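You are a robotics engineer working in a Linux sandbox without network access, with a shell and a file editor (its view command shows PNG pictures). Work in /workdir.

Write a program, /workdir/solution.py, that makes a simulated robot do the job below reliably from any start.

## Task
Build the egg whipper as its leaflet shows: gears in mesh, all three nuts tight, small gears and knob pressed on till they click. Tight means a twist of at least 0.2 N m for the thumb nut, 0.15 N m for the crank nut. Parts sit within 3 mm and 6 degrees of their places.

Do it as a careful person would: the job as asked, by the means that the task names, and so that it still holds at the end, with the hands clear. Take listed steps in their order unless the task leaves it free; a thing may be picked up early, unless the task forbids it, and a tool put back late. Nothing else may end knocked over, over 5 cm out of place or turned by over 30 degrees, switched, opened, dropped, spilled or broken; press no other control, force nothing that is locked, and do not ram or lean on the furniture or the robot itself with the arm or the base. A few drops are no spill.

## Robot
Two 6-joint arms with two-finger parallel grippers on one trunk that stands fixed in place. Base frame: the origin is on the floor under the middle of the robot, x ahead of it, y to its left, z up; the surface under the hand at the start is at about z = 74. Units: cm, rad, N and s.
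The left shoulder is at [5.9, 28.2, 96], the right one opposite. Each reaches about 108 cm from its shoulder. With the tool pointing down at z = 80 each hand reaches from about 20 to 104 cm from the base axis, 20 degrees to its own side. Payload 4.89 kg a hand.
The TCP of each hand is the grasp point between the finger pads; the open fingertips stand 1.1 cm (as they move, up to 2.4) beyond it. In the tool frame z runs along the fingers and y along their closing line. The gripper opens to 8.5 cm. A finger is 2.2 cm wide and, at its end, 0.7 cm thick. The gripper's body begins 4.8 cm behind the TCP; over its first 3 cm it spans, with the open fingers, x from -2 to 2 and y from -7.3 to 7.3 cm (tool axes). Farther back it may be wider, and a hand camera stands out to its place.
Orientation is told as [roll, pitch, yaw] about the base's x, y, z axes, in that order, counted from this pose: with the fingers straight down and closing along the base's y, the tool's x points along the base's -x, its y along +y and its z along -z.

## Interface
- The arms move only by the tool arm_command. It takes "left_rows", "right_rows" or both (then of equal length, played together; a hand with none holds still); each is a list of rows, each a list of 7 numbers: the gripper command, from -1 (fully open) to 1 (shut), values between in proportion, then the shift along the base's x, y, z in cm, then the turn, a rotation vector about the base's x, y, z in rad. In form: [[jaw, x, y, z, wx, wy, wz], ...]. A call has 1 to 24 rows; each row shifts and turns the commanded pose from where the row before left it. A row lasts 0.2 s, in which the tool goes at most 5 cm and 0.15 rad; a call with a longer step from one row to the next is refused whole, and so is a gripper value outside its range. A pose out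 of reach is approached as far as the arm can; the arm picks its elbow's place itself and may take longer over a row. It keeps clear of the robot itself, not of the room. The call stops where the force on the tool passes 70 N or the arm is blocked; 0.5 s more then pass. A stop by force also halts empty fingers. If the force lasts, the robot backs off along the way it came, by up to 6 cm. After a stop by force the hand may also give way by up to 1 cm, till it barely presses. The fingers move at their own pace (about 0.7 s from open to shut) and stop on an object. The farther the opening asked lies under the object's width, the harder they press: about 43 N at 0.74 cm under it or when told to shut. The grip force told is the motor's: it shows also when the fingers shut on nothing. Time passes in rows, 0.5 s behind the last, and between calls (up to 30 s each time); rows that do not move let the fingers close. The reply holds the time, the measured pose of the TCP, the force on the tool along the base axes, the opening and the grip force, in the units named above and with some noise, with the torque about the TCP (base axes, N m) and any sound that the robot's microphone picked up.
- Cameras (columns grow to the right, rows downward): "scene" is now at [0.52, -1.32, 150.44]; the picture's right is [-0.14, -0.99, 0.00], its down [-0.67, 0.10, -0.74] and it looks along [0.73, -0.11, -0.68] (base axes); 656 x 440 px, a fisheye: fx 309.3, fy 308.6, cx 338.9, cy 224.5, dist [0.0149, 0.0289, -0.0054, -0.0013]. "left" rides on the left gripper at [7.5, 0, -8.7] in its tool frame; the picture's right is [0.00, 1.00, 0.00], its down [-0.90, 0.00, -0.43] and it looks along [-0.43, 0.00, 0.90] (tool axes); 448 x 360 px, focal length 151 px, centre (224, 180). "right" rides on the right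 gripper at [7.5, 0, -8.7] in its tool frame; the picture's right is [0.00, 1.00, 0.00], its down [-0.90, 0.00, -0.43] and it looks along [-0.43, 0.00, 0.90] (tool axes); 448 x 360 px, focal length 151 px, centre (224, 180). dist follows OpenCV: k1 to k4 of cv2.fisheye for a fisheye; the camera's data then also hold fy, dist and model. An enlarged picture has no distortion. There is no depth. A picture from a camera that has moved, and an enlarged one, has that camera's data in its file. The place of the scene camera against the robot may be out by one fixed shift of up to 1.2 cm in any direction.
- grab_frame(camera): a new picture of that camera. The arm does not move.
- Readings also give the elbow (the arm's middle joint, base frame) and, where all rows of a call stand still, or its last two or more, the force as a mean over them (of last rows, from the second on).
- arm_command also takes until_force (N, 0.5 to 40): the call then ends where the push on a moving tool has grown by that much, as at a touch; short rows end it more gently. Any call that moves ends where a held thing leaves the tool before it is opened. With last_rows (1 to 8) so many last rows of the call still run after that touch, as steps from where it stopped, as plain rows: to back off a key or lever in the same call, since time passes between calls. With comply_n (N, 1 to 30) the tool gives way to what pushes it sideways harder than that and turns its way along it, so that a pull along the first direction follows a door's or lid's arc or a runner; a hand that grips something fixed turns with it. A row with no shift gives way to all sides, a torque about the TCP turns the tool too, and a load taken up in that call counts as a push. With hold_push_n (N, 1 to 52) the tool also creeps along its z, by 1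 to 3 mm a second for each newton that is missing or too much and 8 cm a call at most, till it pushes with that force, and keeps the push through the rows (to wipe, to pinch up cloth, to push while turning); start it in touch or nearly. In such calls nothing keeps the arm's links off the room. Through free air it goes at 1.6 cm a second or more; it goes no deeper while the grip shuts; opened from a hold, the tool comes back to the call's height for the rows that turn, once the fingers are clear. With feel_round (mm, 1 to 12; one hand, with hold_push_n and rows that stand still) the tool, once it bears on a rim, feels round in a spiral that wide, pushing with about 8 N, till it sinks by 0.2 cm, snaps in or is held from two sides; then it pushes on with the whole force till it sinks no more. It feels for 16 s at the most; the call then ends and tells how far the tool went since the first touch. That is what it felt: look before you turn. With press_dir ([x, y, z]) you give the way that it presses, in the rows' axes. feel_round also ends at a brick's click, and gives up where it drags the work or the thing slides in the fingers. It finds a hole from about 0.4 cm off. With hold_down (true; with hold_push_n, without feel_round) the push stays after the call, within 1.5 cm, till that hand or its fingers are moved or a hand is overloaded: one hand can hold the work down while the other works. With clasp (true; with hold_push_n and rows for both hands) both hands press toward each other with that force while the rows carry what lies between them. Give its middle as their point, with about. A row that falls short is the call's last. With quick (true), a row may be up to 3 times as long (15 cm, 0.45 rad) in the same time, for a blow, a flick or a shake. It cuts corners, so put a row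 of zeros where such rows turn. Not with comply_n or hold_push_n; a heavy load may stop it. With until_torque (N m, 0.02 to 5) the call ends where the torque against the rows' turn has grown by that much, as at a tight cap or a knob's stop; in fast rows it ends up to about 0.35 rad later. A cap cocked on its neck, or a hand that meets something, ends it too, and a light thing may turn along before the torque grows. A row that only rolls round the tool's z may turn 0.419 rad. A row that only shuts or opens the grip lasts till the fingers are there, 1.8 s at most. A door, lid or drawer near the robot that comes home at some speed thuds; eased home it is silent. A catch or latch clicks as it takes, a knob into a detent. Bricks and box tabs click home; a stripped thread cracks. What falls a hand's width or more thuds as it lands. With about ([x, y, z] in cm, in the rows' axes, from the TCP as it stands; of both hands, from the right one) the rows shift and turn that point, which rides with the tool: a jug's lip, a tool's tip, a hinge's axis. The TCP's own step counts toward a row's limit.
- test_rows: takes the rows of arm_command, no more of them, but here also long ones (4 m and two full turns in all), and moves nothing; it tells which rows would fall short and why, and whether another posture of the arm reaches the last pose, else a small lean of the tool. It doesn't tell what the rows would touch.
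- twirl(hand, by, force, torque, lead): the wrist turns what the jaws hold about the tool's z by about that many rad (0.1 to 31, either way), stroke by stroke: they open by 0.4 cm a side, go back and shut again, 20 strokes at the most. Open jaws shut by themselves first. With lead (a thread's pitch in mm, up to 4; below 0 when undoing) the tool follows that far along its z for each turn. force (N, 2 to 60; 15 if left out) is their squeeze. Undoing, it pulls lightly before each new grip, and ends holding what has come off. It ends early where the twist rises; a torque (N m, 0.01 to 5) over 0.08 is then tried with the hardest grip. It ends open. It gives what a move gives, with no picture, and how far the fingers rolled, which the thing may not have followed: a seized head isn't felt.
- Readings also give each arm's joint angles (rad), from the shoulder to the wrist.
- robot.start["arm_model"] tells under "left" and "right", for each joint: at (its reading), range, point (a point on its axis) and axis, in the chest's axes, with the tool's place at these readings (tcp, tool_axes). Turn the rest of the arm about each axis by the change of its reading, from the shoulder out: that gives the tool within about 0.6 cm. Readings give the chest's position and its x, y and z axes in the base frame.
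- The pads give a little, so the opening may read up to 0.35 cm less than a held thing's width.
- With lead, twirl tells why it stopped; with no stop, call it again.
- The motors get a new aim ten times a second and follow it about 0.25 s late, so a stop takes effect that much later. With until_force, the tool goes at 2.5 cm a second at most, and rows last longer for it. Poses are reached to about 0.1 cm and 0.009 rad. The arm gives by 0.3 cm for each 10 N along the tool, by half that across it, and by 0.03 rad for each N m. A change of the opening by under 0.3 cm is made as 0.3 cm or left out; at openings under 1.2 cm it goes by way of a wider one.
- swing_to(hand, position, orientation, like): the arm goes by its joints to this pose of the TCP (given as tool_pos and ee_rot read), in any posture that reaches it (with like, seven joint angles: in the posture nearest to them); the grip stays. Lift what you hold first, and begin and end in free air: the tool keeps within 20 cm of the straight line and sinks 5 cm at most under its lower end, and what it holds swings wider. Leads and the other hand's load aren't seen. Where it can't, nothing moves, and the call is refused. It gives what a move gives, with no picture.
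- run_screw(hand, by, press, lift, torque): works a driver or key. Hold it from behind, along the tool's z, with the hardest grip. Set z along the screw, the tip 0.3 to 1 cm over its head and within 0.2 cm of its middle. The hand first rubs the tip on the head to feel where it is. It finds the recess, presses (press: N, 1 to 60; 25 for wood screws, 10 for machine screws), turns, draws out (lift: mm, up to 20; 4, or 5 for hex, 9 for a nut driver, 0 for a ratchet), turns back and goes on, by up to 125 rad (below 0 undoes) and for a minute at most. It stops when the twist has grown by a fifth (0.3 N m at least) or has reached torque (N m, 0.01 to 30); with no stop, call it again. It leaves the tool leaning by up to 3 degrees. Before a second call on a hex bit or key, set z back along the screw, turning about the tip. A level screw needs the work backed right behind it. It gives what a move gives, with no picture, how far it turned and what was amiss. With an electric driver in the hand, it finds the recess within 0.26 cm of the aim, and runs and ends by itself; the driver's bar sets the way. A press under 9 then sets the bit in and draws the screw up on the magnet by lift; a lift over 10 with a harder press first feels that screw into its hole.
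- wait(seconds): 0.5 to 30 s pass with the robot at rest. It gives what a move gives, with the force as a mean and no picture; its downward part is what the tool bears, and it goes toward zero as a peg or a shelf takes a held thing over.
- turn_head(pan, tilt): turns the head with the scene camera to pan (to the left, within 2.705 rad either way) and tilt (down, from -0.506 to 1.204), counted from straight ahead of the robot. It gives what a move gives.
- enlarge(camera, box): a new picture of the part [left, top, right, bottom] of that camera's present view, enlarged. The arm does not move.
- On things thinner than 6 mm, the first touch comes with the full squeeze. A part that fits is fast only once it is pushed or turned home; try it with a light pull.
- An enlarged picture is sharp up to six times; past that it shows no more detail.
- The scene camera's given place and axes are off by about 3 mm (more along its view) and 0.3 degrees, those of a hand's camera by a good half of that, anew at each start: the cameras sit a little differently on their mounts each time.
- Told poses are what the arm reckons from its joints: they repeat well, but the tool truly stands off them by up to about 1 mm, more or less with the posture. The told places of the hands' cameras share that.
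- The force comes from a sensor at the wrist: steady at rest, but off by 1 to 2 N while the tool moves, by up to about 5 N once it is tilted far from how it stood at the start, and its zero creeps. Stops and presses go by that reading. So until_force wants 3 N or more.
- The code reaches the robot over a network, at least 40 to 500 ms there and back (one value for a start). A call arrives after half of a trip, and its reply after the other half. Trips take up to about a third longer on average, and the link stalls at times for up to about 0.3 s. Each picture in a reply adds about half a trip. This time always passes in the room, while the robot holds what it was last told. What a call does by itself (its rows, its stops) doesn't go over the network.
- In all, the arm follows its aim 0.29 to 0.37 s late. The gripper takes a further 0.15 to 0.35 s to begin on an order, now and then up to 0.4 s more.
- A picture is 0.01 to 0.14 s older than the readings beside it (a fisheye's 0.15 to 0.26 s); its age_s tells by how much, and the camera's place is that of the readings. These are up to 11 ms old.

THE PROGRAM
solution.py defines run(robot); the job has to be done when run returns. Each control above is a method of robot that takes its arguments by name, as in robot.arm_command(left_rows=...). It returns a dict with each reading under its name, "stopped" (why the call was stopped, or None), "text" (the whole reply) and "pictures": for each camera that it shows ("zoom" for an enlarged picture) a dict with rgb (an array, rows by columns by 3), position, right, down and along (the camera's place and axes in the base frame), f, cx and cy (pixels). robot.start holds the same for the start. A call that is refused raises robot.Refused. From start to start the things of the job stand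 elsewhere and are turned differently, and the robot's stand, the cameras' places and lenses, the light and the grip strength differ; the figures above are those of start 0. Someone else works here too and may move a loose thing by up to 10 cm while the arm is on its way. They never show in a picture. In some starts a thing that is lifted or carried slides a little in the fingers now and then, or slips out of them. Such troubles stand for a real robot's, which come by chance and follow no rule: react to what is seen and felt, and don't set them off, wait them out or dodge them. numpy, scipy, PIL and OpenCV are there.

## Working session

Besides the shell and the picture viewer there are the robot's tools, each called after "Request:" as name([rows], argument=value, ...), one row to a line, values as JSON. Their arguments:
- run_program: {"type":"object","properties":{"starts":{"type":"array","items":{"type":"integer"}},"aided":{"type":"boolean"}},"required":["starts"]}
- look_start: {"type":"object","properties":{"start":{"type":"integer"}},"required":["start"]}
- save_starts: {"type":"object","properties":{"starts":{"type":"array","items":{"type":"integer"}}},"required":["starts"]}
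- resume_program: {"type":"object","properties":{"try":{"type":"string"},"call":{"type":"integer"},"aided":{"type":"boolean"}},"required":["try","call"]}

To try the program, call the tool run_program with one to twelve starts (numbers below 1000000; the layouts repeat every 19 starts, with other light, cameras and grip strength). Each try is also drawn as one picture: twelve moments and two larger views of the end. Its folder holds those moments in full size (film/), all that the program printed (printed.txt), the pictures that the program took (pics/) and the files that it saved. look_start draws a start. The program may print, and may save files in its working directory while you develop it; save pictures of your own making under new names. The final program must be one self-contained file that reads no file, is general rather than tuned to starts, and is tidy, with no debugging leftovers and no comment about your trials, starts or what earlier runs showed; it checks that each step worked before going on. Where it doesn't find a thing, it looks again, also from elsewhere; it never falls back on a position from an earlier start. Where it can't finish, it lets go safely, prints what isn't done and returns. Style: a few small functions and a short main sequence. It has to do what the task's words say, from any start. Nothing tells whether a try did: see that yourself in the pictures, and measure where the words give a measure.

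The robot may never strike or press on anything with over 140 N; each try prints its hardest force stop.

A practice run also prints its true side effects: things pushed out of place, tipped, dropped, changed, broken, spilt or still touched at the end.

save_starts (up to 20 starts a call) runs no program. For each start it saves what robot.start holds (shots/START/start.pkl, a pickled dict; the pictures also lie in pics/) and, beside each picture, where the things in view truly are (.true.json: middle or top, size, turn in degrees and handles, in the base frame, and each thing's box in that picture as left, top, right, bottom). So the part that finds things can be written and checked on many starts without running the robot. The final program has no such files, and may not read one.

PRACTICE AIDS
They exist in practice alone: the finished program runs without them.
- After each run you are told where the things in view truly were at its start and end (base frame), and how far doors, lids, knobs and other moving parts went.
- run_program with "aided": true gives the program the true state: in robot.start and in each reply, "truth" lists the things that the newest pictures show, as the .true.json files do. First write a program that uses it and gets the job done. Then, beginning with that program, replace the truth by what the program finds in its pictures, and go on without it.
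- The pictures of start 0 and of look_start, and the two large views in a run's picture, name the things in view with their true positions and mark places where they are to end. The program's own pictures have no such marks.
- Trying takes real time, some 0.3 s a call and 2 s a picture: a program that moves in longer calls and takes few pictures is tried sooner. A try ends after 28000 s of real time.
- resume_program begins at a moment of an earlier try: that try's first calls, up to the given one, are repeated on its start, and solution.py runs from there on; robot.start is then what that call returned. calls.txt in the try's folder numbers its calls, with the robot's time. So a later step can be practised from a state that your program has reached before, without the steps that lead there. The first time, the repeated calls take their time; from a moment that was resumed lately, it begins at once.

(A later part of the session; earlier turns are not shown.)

```bash
cd /workdir && wc -l src/*.py
```

```text
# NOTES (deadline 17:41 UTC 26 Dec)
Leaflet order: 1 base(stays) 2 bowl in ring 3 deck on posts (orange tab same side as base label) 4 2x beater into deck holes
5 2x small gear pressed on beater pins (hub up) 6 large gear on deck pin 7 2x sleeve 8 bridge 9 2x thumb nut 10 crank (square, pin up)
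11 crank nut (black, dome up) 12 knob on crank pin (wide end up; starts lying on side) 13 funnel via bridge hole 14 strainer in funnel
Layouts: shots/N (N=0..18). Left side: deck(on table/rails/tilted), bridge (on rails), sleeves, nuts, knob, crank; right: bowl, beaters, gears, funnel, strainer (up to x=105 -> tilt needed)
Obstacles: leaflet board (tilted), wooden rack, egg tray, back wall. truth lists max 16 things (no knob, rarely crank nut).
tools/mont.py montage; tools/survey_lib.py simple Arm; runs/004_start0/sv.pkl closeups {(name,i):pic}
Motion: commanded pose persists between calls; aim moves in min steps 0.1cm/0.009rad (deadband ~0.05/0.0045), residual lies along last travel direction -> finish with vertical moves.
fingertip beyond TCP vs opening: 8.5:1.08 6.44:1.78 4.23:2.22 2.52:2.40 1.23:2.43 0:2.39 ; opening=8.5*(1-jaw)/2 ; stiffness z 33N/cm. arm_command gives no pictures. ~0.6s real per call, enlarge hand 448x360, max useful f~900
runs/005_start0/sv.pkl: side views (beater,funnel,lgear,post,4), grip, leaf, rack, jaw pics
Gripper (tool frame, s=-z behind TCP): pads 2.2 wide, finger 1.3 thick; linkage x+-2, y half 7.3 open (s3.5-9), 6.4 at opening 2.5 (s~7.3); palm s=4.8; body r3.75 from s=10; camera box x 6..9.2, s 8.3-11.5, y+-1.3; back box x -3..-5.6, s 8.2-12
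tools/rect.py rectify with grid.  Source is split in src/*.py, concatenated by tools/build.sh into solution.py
## measured geometry (cm). W frame: x along posts, label/tab at -y
base: slab 10.5x7.2 (half) r3 top z1.2; ring ro6.02 ri~5.55 z~1.85; posts x=+-8.2 shoulder r.8 z9.2, post r.4 top z14.4 r.3 (thread from 13.2); label half 3x.6 y-7.8 z.66
deck: half 9.7x6.6 r3, thick~.5; post holes r.455; beater holes (+-2.1,-2) r1.54; funnel hole (3.5,3) r.85; pin (-3.55,3.41) h1.6 r.5 top r.32; tab half 3x.27 y-6.13 h2.0
bridge: half 9.7x2.87 r1.2 centre y1.865 thick .8 (on rails z1.4); post holes r.5; shaft hole r.925; funnel hole r.85
sleeve r.9 (top .85) hole .455 h2.7; nut r1.4(top1.35) hole .42 h1.5; cnut 12-gon r1.25 h1.6 top r.8 (cyl to 1.1)
sgear body r1.62 z1.0, hub r.87 z1.6, hole .42, 12 teeth tip 2.38; lgear body r3.03 z1.6, hub r1.1 z2.2, 20 teeth tip 3.78 (teeth at 0 deg = square face normal), shaft r.8 to z7 (top r.68), square half .45 to 7.9, thread r.3 to 9.07 (top r.22)
crank: square hole half .49 at origin, bar x -1..6.45 half w .98 thick 1, pin x5.55 r.4 top z2.45 r.27. leaflet crank direction ~195deg in W
knob: r1.15 z0..1.6, r1.3 at 2.4, 1.15 at 3.1, top 3.35; hole at z=0 end. beater: collar r1.78 z6.5-7.3, boss r1.48, pin r.39 top 8.5, whisk r1.25 (in rack +0.8)
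funnel rim r2.71/2.45 z5.5-6.6, stem r.7 to z4.2 (in rack +2.8); strainer rim r2.71/2.45 h1.8; bowl rim r6.25-6.32 z7.55
leaflet 42x30 board, top edge z~100.5, 14.5 behind foot; wall ~20 behind leaflet foot; rack top 20.3x5 z81.3 holes -5.85(r1.68),0(r1.68),+6.3(r1.02), feet 8.2x1.6 at +-9.15; eggs r2.2 top~81
   29 src/00_head.py
  129 src/10_geometry.py
  232 src/20_parts.py
  322 src/30_vision.py
  176 src/40_arm.py
  146 src/50_bench.py
  246 src/55_finding.py
  243 src/60_hands.py
  299 src/70_steps.py
 1822 total
```

```bash
cd /workdir && cat src/55_finding.py
```

```text
# ---------------------------------------------------------------- finding things

def overview(bench):
    """The whole table from the head's camera, with both arms out of the way."""
    for arm in bench.arms:
        bench.park(arm)
    bench.robot.turn_head(pan=0, tilt=0.8)
    boxes = [[u - 72, v - 72, u + 72, v + 72] for u in (338, 225, 455) for v in (275, 175)]
    pictures = [bench.robot.enlarge(camera="scene", box=box)["pictures"]["zoom"] for box in boxes]
    return View(mosaic(pictures), mount=bench.head_mount)


def survey(view, area):
    """Everything that this view shows on the table."""
    things = []
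    for kind in SEARCH_ORDER:
        margin = {RACK: [[0, 0], [0, -12]], EGG_TRAY: [[0, -12], [0, 0]]}.get(kind, 0)
        for _, frame in likely(view, kind, area + margin)[:1]:
            things.append(Thing(kind, frame))
            view.cover(kind.blocks[kind is RACK:], frame)
    for bridge in [thing.pose for thing in things if thing.kind is BRIDGE]:
        frame, support = refine([view], STAND, shift(*bridge[:2, 3], TABLE) @ spin(yaw_of(bridge)),
                                (0.8, 0.8, 0.01, 0.002, 0.002, 0.05), [(thing.kind.blocks, thing.pose) for thing in things])
        things += [Thing(STAND, frame)] * (support > 0.2)
    return things


def likely(view, kind, area, rests=None):
    return [(score, frame) for score, frame in candidates(view, kind, area, 6, rests) if score > LEAST_SCORE.get(kind, 0.3)]


def square(centre, half):
    return centre[:2] + array([[-half], [half]])


def search_views(bench, tops):
    """Views to search, each with an area and a level: the head's, first where it has changed, then the hands'.

    Besides the table they cover the plates that have these tops.
    """
    view, on_tops = overview(bench), [(1, square(top, 11), top[2] - TABLE) for top in tops]
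    for mask, area, level in [(view.changed_since(bench.first_view), bench.area + [[-2, -20], [0, 25]], 0), *on_tops, (1, bench.area, 0)]:
        view.limit(mask)
        yield view, area, level
    for place in [*tops, *grid((86, 62, 38), (14, -12, 40, -38), [TABLE])]:
        arm, level = bench.arms[int(place[1] < 0)], place[2] - TABLE
        with suppress(NoWay):
            bench.go_over(arm, arm.unrolled(pose(place + (26 - level) * UP) @ DOWN), place[None])
            yield arm.look(place, 20), square(place, 11 if level else 19).clip(*bench.area), level


def rule_out(view, things, level):
    """Keep a search at this level off what the things hide."""
    for thing in things:
        view.cover([one for one in thing.kind.blocks if thing.pose[2, 3] + one[6] > TABLE + level + 0.2], thing.pose)


def leads(view, kind, area, level):
    """The places in a view that look most like the kind: the best for each of its rests, then the next best."""
    for _ in range(3):
        rated = [one for rest in shift(z=level) @ kind.rests for one in likely(view, kind, area, [rest])[:1]]
        for _, frame in sorted(rated, key=lambda one: -one[0]):
            view.cover(kind.blocks, frame)
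            yield Thing(kind, frame)


def sightings(bench, kind):
    """Things that may be of this kind: those that are known, then those that a new search turns up."""
    yield from bench.all(kind)
    kind, offered = bench.looks(kind), []
    for view, area, level in search_views(bench, [top for _, top in bench.shelves() if kind.name in bench.dropped]):
        rule_out(view, [thing for thing in bench.things if thing.mounted or thing.kind.grip], level)
        for thing in leads(view, kind, area, level):
            if abs(bench.level(thing.middle) - level) < 0.1 and all(norm(thing.middle - middle) > 3 for middle in offered):
                offered.append(thing.middle)
                bench.things.append(thing)
                yield thing


def find(bench, kind, examine):
    """The first thing of this kind that stands up to a close look, and what that look gave."""
    for thing in sightings(bench, kind):
        result = examine(thing)
        if result:
            return thing, result
        bench.things.remove(thing)
    raise Trouble(f"the {kind.name} cannot be found")


def calibrate(bench, arm, base):
    """Learn how the hand's camera truly sits, from views of the base at several turns of the wrist."""
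    middle, views, arm.mount = base.pose[:3, 3] + 5 * UP, [], shift()
    for yaw in (-2.2, -0.7, 0.8, 2.3):
        bench.travel(arm, arm.unrolled(shift(*middle[:2], TABLE + 24) @ DOWN) @ spin(yaw))
        views.append(arm.look(middle, 13))
    frame = next((frame for view in views for _, frame in likely(view, BASE, square(middle, 12))), None)
    if frame is None:
        return False
    singly = [refine([view], BASE, frame, (0.8, 0.8, 0.6, 0.003, 0.003, 0.05), [])[0] for view in views]
    edges = [visible(view, BASE.edges, seen, [(BASE.blocks, seen)]) for view, seen in zip(views, singly)]
    spread = array([0.5, 0.5, 0.01, 0.002, 0.002, 0.05, 0.3, 0.3, 0.3, 0.006, 0.006, 0.006])

    def mount(x):
        return pose(CAMERA + x[6:9], x[9:]) @ pose(-CAMERA)

    def where(x, view):
        return view.tool @ inv(view.tool @ mount(x)) @ nudged(frame, x[:6])

    def misfits(x):
        gaps = [moved(where(x, view) - seen, thinned(BASE.edges, 12)[:, :3]) for view, seen in zip(views, singly)]
        return np.r_[np.ravel(gaps) / 0.1, x / spread]

    x = fit(views, edges, where, least_squares(misfits, np.zeros(12), loss="cauchy").x, spread, window=0.12)
    if min(borne_out(view, rows, where(x, view)) for view, rows in zip(views, edges)) < 0.68:
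        return False
    arm.mount, base.pose = mount(x), nudged(frame, x[:6])
    return True


def take_stock(bench):
    """Find the parts, and set all three cameras right by the base."""
    def examine(base):
        seen = base.pose
        return all(calibrate(bench, arm, base) for arm in bench.arms) and list((base.pose - seen)[:2, 3])

    view = overview(bench)
    bench.first_view, bench.area = view.thumbnail(), table_extent(view)
    bench.things = survey(view, bench.area)
    base, error = find(bench, BASE, examine)
    base.mounted = True
    if norm(error) < 2.5:
        bench.head_mount = shift(*error)
        for thing in bench.things:
            thing.pose = thing.pose if thing is base else bench.head_mount @ thing.pose


def resting_spread(kind):
    return array([0.2, 0.2, 0.1 + 8 * kind.lean, 0.004 + kind.lean, 0.004 + kind.lean, 0.08])


def guesses(bench, arm, thing, near, reach):
    """How a loose thing may lie within reach of a point, in any of its rests; the likeliest first."""
    def excludes(other):
        sure = other.mounted or other.kind.name == kind.name
        return other is not thing and (sure or kind.name in bench.dropped and (other.kind.grip or other.kind is LEAFLET))

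    kind, level, rated = bench.looks(thing.kind), bench.level(near), []
    wide = arm.look(near, kind.span + reach + 1)
    rule_out(wide, filter(excludes, bench.things), level)
    for rest in shift(z=level) @ kind.rests:
        for rank, (score, frame) in enumerate(candidates(wide, kind, square(near, reach + 1), 3, [rest])):
            guess = Thing(kind, frame)
            hidden = 1 - in_sight(wide.eye, guess.outline, bench.hiding(guess, thing)).mean()
            rated.append((score - 0.08 * rank - 0.3 * hidden - 0.01 * norm(guess.middle - near), guess))
    rated.sort(key=lambda one: -one[0])
    return [guess for score, guess in rated[:6] if score > rated[0][0] - 0.3]


@dataclass
class Match:
    """A guess at how a thing lies, fitted to some views."""
    guess: Thing
    views: list
    merit: float = 0.0           # how much of the views it explains
    support: float = 1.0         # in the least favourable view


def match(bench, views, guess, skip, leaning=False):
    """Fit the guess to the views, as resting on the table or as leaning on something."""
    kind, bodies = guess.kind, bench.hiding(guess, skip)
    spread = resting_spread(kind) * ([3, 3, 1, 1, 1, 3] if abs(guess.pose[2, 2]) < 0.7 else 1)
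    frame, support = refine(views, kind, guess.pose, (0.5, 0.5, 0.8, 0.35, 0.35, 0.25) if leaning else spread, bodies)
    result = Match(replace(guess, pose=frame), views)
    bonus = 0.1 * guess.handled + 0.12 * (frame[2, 2] > 0.7) - 0.15 * leaning
    for view in views:
        if len(views) > 1:
            frame, support = refine([view], kind, result.guess.pose, (0.06, 0.06, 0.06, 0.003, 0.003, 0.01), bodies)
        edges = visible(view, kind.edges, frame, [(kind.blocks, frame)])
        shown, unhidden = (view.outline(placed(frame, some))[2].sum() for some in (edges, visible(view, edges, frame, bodies)))
        support *= min(2.2 * unhidden / max(shown, 1), 1)
        sharpness = edge_score(view, edges, frame[None], 0.05)[0]
        faint = sharpness < kind.sharpness and len(views) > 1
        result.merit += shown * (2 * support - 1 + sharpness + bonus)
        result.support = min(result.support, 0 if faint else support)
    return result


def identify(bench, arm, thing, tool, options):
    """The best of the guesses about one place, if it is borne out from above and, in doubt, from one side as well."""
    def look_at(guess):
        return arm.look(guess.middle, guess.kind.span + 0.7)

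    def ranked(matches, least):
        return sorted((one for one in matches if one.support > least), key=lambda one: -one.merit)

    place, dropped, matches = options[0], thing.kind.name in bench.dropped, []
    tool = pose(place.middle - thing.middle) @ tool
    if norm(place.middle - thing.middle) > 4:
        bench.go_over(arm, tool, place.outline, thing)
        options = options[:2] + guesses(bench, arm, thing, place.middle, 1.5)
    for guess in options:
        matches.append(match(bench, [look_at(guess)], guess, thing))
        fitted, views = matches[-1].guess, matches[-1].views
        if abs(fitted.pose[2, 2]) < 0.7 and not fitted.handled:
            reverse = pose(fitted.middle) @ spin(pi) @ pose(-fitted.middle) @ fitted.pose
            matches.append(match(bench, views, Thing(fitted.kind, reverse), thing))
    matches = ranked(matches, 0.45)[:4]
    if matches and (dropped or matches[0].support < 0.8):
        bench.go_over(arm, tool, place.outline, thing, unit(matches[0].views[0].eye - place.middle), 0.5)
        pairs = [(one.views + [look_at(one.guess)], one.guess) for one in matches]
        matches = ranked([match(bench, views, guess, thing) for views, guess in pairs], 0.55)
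        if dropped and not (matches and matches[0].support > 0.85):
            matches = ranked(matches + [match(bench, views, guess, thing, leaning=True) for views, guess in pairs], 0.55)
    return matches[0] if matches else None


def inspect(bench, arm, thing, tool):
    """Look down on a loose thing and measure it. Returns the view, or None if the thing is not about there."""
    for reach in (3.0, 12.0):
        bench.go_over(arm, tool, thing.outline, thing)
        as_left = [Thing(bench.looks(thing.kind), thing.pose, handled=True)] * (thing.handled and reach < 5)
        options = as_left + guesses(bench, arm, thing, thing.middle, reach)
        while options:
            together = [guess for guess in options if norm(guess.middle - options[0].middle) < 4]
            options = [guess for guess in options if guess not in together]
            with suppress(NoWay):
                found = identify(bench, arm, thing, tool, together)
                if found:
                    thing.pose = found.guess.pose
                    thing.kind = UPRIGHT[thing.kind.name] if thing.pose[2, 2] > 0.7 else found.guess.kind
                    return found.views[0]


def bare_places(bench, radius):
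    """Places on the table with room for a thing of this radius, the roomiest first."""
    view = overview(bench)
    xs, ys = np.arange(30, 90, 0.5), np.arange(-50, 50, 0.5)
    places = grid(xs, ys, [TABLE])
    light = tint(view.rgb)[..., 0]
    smooth = abs(cv2.GaussianBlur(light, (0, 0), 1.5) - cv2.GaussianBlur(light, (0, 0), 5)) < 0.05
    bare = sample(view.likeness("bare") * smooth, view.project(places)) > 0.2
    for blocks, frame in bench.bodies(places, 0):
        bare &= distance(moved(inv(frame), places + 0.5 * UP), [one[:5] + [-99, 99] for one in blocks]) > 0.5
    room = 0.5 * cv2.distanceTransform(np.pad(bare.reshape(len(xs), -1), 1).astype("u1"), cv2.DIST_L2, 5)[1:-1, 1:-1].ravel()
    rated = [(rate, pose(place)) for rate, place in zip(room[room > radius + 1], places[room > radius + 1])]
    return [frame for _, frame in distinct(rated, 16, 6.0)] if rated else []
```

```bash
cd /workdir && cat src/60_hands.py
```

```text
# ---------------------------------------------------------------- picking up and putting down

ANY_TURN = spin(np.arange(24) * pi / 12)
SLIDES = [(0.5, 0.1, 0.7, 0.01, 0.03, 0.03), (0.3, 0.4, 0.4, 0.15, 0.05, 0.01), (0.6, 0.3, 0.8, 0.05, 0.25, 0.1)]


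def grasps(kind, frame, level):
    """The poses of the tool that would grip a thing that lies at this pose and level, one list for each slant."""
    grip = kind.grip
    point = moved(frame, array([grip.point]))[0]
    in_rack = frame[2, 3] > TABLE + 0.5 and point[2] > TABLE + RACK.height
    below = min(grip.below, point[2] - TABLE - (level or in_rack * RACK.height) - 0.15)
    plain = frame[2, 2] > 0.7 and not grip.loose
    if grip.lean:
        frames = frame @ spin(grip.yaws) @ pose(grip.point, (grip.lean, 0, 0))
    elif plain:
        frames = frame @ pose(grip.point) @ spin(grip.yaws)
    elif grip.loose or frame[2, 2] < -0.7:
        frames = pose(point) @ spin(np.arctan2(frame[1, 0], frame[0, 0]) + array(grip.yaws))
    else:
        frames = pose(point) @ spin(np.arctan2(frame[1, 2], frame[0, 2]) + array(ACROSS))
    for pitch, most in itertools.product(grip.pitches, grip.asides):
        sine = np.sin(pitch)
        aside = most * np.clip(3.1 * sine, -1, 1)
        depth = (below - 1.1 * abs(sine) + aside * sine) / np.cos(pitch)
        tools = frames @ pose(turn=(0, pitch, 0)) @ DOWN @ shift(aside, 0, depth - fingertip(grip.width))
        if depth > 0:
            yield tools if plain else tools[gets_past(kind, frame, tools)]


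def gets_past(kind, frame, tools):
    """Whether the open gripper gets down to each of the poses without meeting the thing itself."""
    hand, ways = gripper_balls(kind.grip.width + 1.3), pose(np.outer(np.arange(0, 7, 1.3), UP))[:, None] @ tools
    return (distance(moved(inv(frame) @ ways, hand[:, :3]), kind.blocks) - hand[:, 3]).min((0, 2)) > 0.3


def awkwardness(bench, arm, tools, opening, skip=None):
    """How tight each pose of the tool is for the arm; infinite where it cannot be taken."""
    able = arm.reaches(tools) & arm.reaches(shift(z=6) @ tools) & (tools[:, 2, 2] < -0.45)
    costs, tools = np.full(len(tools), np.inf), tools[able]
    if able.any():
        gaps = bench.gaps(arm, tools, opening, skip)
        tight = np.where(gaps.min(-1) > -0.1, np.log1p(np.exp(-gaps / 0.8).sum(-1)), np.inf)
        costs[able] = tight + 0.03 * arm.roll(tools) ** 2 + 2.5 * abs(1 + tools[:, 2, 2]) ** 0.5
    return costs


def plan_grasp(bench, thing, seats, arms, upright=False, as_if=None):
    """The cost, arm and grasp that suit best both where the thing lies (or is taken to) and where it goes."""
    kind, frame, plans = (as_if or thing).kind, (as_if or thing).pose, []
    roofs = [body for body, _ in bench.shelves()]
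    openings = [kind.grip.width + 1.3] + [max(kind.grip.width - 2.4, 0)] * kind.grip.loose
    for arm, tools in itertools.product(arms, grasps(kind, frame, bench.level((as_if or thing).middle))):
        costs = np.max([awkwardness(bench, arm, tools, opening, thing) for opening in openings], 0)
        costs += 0.04 * abs(tools[:, 1, 3] - arm.shoulder[1]) + 0.1 * norm((tools - arm.aim)[:, :3, :3], axis=(1, 2))
        costs += 2 * ~in_sight(moved(tools, CAMERA[None])[:, 0], moved(frame, array([kind.grip.point])), roofs)[:, 0]
        for tried in bench.tried:
            alike = (tools[:, :3, 1] @ tried[:3, 1]) ** 4 + (norm((tools - tried)[:, :3, :3], axis=(1, 2)) < 0.15)
            costs += alike * (norm((tools - tried)[:, :3, 3], axis=1) < 1.5)
        for i in np.argsort(costs)[:2]:
            there = shift(z=kind.grip.short) @ seats @ inv(frame) @ tools[i]
            if np.isfinite(costs[i]) and not (upright and there[0, 2, 2] > -0.998):
                plans.append((costs[i] + awkwardness(bench, arm, there, kind.grip.width + 0.8, thing).min(), arm, tools[i]))
    return min((plan for plan in plans if np.isfinite(plan[0])), key=lambda plan: plan[0], default=None)


def best_seat(bench, arm, seats):
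    """Of the seats, the one that the arm can best bring its load to."""
    tools = shift(z=arm.short()) @ seats @ inv(arm.hold)
    costs = awkwardness(bench, arm, tools, arm.opening + 0.8) + 0.2 * norm((tools - arm.aim)[:, :3, :3], axis=(1, 2))
    if not np.isfinite(costs).any():
        raise Trouble(f"the {arm.load.kind.name} cannot be brought there as it is held")
    return seats[costs.argmin()]


def feel_down(arm, depth, beyond=0.0, force=5.0, step=0.3):
    """Go down by the depth and beyond, until something is touched; returns whether the depth was reached.

    A touch that comes early may be a mere jump of the force reading, so it has to come twice.
    """
    goal = arm.aim[2, 3] - depth
    for _ in range(2):
        if not arm.lift(goal - beyond - arm.aim[2, 3], step, until_force=force)["stopped"] or arm.tool[2, 3] < goal + 0.25:
            return True
    return False


def check_hold(arm, spread=(0.02, 0.02, 0.02, 0.005, 0.01, 0.005)):
    """Measure how the load sits in the fingers; it may have slid, rocked or swung."""
    thing, kind = arm.load, arm.load.kind
    if not arm.holds():
        raise Trouble(f"the {kind.name} is not in the fingers")
    thing.pose = arm.tool @ arm.hold
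    view = arm.look(thing.middle, kind.span + 1.0)
    before = arm.tool @ arm.hold
    frame, support = refine([view], kind, before, spread, [], np.maximum(spread, (0.15, 0.1, 0.15, 0, 0, 0)), arm.tool)
    for slide in SLIDES:
        if support < 0.8:
            slid = refine([view], kind, before, slide, [], axes=arm.tool)
            frame, support = slid if slid[1] > support + 0.14 else (frame, support)
    if support > 0.45:
        thing.pose, arm.hold = frame, inv(arm.tool) @ frame
    elif kind is UPRIGHT[kind.name]:
        raise Trouble(f"the {kind.name} has shifted in the fingers")


def pick(bench, arm, thing, tool, views):
    """Take the thing up with the tool at this pose, after one more view of it from just above."""
    kind, grip = thing.kind, thing.kind.grip
    rise = kind.height - grip.point[2] if thing.pose[2, 2] > 0.7 else grip.width / 2
    hold, above = inv(tool) @ thing.pose, min(rise, 2.0) + grip.below + 0.8
    arm.jaw = 1 - 2 * min(grip.width + 1.4, WIDE_OPEN) / WIDE_OPEN
    bench.tried.append(tool)
    bench.travel(arm, shift(z=above + 1) @ tool, wary=4.5)
    near = [arm.look(thing.middle, kind.span + 0.7)]
    frame, support = refine(views + near, kind, thing.pose, resting_spread(kind) / len(views + near), bench.hiding(thing))
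    if support < 0.75 and views:
        alone = refine(near, kind, thing.pose, resting_spread(kind), bench.hiding(thing))
        frame, support = alone if alone[1] > support + 0.1 else (frame, support)
    if support < 0.45:
        raise Trouble(f"the {kind.name} has moved")
    thing.pose = frame
    arm.move(shift(z=above) @ frame @ inv(hold))
    if not feel_down(arm, above, step=0.4):
        arm.lift(above)
        raise Trouble(f"the fingers met something beside the {kind.name}")
    arm.open_to(0)
    arm.load, arm.hold, arm.source = thing, inv(arm.tool) @ thing.pose, thing.pose
    check_hold(arm, (0.04, 0.15, 0.06, 0.015, 0.01, 0.03))
    arm.lift(3.0, 0.7)
    if not arm.holds():
        raise Trouble(f"the {kind.name} has slid out of the grip")


def let_go(arm):
    """Open the fingers and draw them off."""
    thing = arm.load
    thing.pose, thing.handled = arm.tool @ arm.hold, True
    arm.open_to(thing.kind.grip.width + 1.0)
    arm.load = None
    arm.lift(3.0)
    return thing


def set_down(bench, arm, places):
    """Stand or lay the load on the table at one of these poses."""
    check_hold(arm)
    place = best_seat(bench, arm, places)
    bench.travel(arm, shift(z=2.0) @ place @ inv(arm.hold), wary=4.5)
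    check_hold(arm)
    arm.move(shift(z=1.5) @ place @ inv(arm.hold))
    feel_down(arm, 1.5, 1.5, step=0.2)
    let_go(arm).settle()


def look_over(bench, thing, seats, upright):
    """Inspect the thing with the arm that is likely to take it; returns that arm and its view, or None."""
    plan = plan_grasp(bench, thing, seats, bench.arms, upright) or plan_grasp(bench, thing, thing.pose[None], bench.arms)
    nearest = sorted(bench.arms, key=lambda arm: norm(thing.middle - arm.shoulder))
    plain = [(arm, arm.unrolled(pose(thing.middle, (0, -0.3, 0)) @ DOWN)) for arm in nearest]
    for arm, tool in ([plan[1:]] if plan else []) + plain:
        arm.jaw = 1 - 2 * min(thing.kind.grip.width + 1.4, WIDE_OPEN) / WIDE_OPEN
        with suppress(NoWay):
            view = inspect(bench, arm, thing, tool)
            return view and (arm, view)


def handier_places(bench, thing, seats, upright):
    """Poses on the table to which the thing can be brought, and from which it gets on better.

    What lies head down is brought midway next, and what lies on its side is stood up. Where that
    cannot be done from here, the thing is first moved as it lies.
    """
    def passable(goals, kind=thing.kind, frame=thing.pose, upright=False):
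        return plan_grasp(bench, thing, goals, bench.arms, upright, Thing(kind, frame))

    kind, turns, stands = thing.kind, ANY_TURN[::2], thing.pose[2, 2] > 0.7
    as_next = turns @ shift(*-kind.middle[:2])
    as_now = as_next if stands else turns @ shift(*-thing.middle[:2], -TABLE - bench.level(thing.middle)) @ thing.pose
    if thing.pose[2, 2] < -0.3:
        as_next = combined(turns, kind.midway @ (spin(ACROSS) if kind.period > pi else turns))
    places = bare_places(bench, max(min(kind.radius, kind.span), 0 if stands else kind.height / 2) + 2.0)
    places += [shift(*thing.middle[:2], TABLE)] * (thing.handled and not stands)
    places.sort(key=lambda place: norm(place[:2, 3] - (thing.middle + seats[0, :3, 3])[:2] / 2))
    places = (place for place in places if passable(place @ as_now) and passable(seats, UPRIGHT[kind.name], place, upright))
    places = list(itertools.islice(places, 4))
    if stands or not places or not kind.grip.loose and passable(combined(places, as_next)):
        return combined(places, as_next)
    return array([frame for place in places for frame in place @ as_now if passable(place @ as_next, bench.looks(kind), frame)])


def hemmed_in(bench, thing):
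    """Whether there is no room for a small thing's usual grip, or that grip has failed twice where it lies."""
    point = moved(thing.pose, array([thing.kind.grip.point]))
    failures = sum(norm(tool[:3, 3] + 2 * tool[:3, 2] - point) < 3 for tool in bench.tried)
    return thing.kind.radius < 7 and (failures > 1 or not plan_grasp(bench, thing, thing.pose[None], bench.arms))


def fetch(bench, kind, seats, upright):
    """Get a thing of this kind into a hand that can take it to one of the seats; returns that arm."""
    def plan_for(goals, upright=False):
        return plan_grasp(bench, thing, goals, [viewer], upright) or plan_grasp(bench, thing, goals, bench.arms, upright)

    for _ in range(6):
        thing, (viewer, view) = find(bench, kind, lambda thing: look_over(bench, thing, seats, upright))
        if hemmed_in(bench, thing):
            thing.kind = pinched(thing.kind)
        direct = thing.kind is kind and plan_for(seats, upright)
        places = [] if direct else handier_places(bench, thing, seats, upright)
        plan = direct or len(places) and plan_for(places)
        if not plan:
            break
        _, arm, tool = plan
        pick(bench, arm, thing, tool, [view] if arm is viewer else [])
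        if direct:
            return arm
        set_down(bench, arm, places)
    raise Trouble(f"the {kind.name} cannot be gripped where it lies")


def put_back(bench, arm):
    """Let go of the load where it was taken from, however it hangs in the fingers, or take note that it has fallen."""
    if arm.opening > 0.15 and norm(arm.tool @ arm.hold - arm.source) > 1.0:
        bench.travel(arm, shift(z=5) @ arm.source @ inv(arm.hold))
        feel_down(arm, 5)
    kept, thing = arm.holds(), let_go(arm)
    if not kept:
        thing.settle()
        thing.handled = False


def free_hands(bench):
    """After trouble: put down what is still held, on a bare place if it has been carried off."""
    for arm in sorted(bench.arms, key=lambda arm: bool(arm.load)):
        arm.read(bench.robot.wait(seconds=0.5))
        arm.aim = arm.tool
        if arm.load:
            bench.dropped.add(arm.load.kind.name)
        if arm.holds() and (arm.tool @ arm.hold)[2, 2] > 0.7 and norm(arm.tool @ arm.hold - arm.source) > 5:
            with suppress(Trouble):
                set_down(bench, arm, combined(bare_places(bench, arm.load.kind.radius + 2.0), ANY_TURN[::3]))
        if arm.load:
            put_back(bench, arm)
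```

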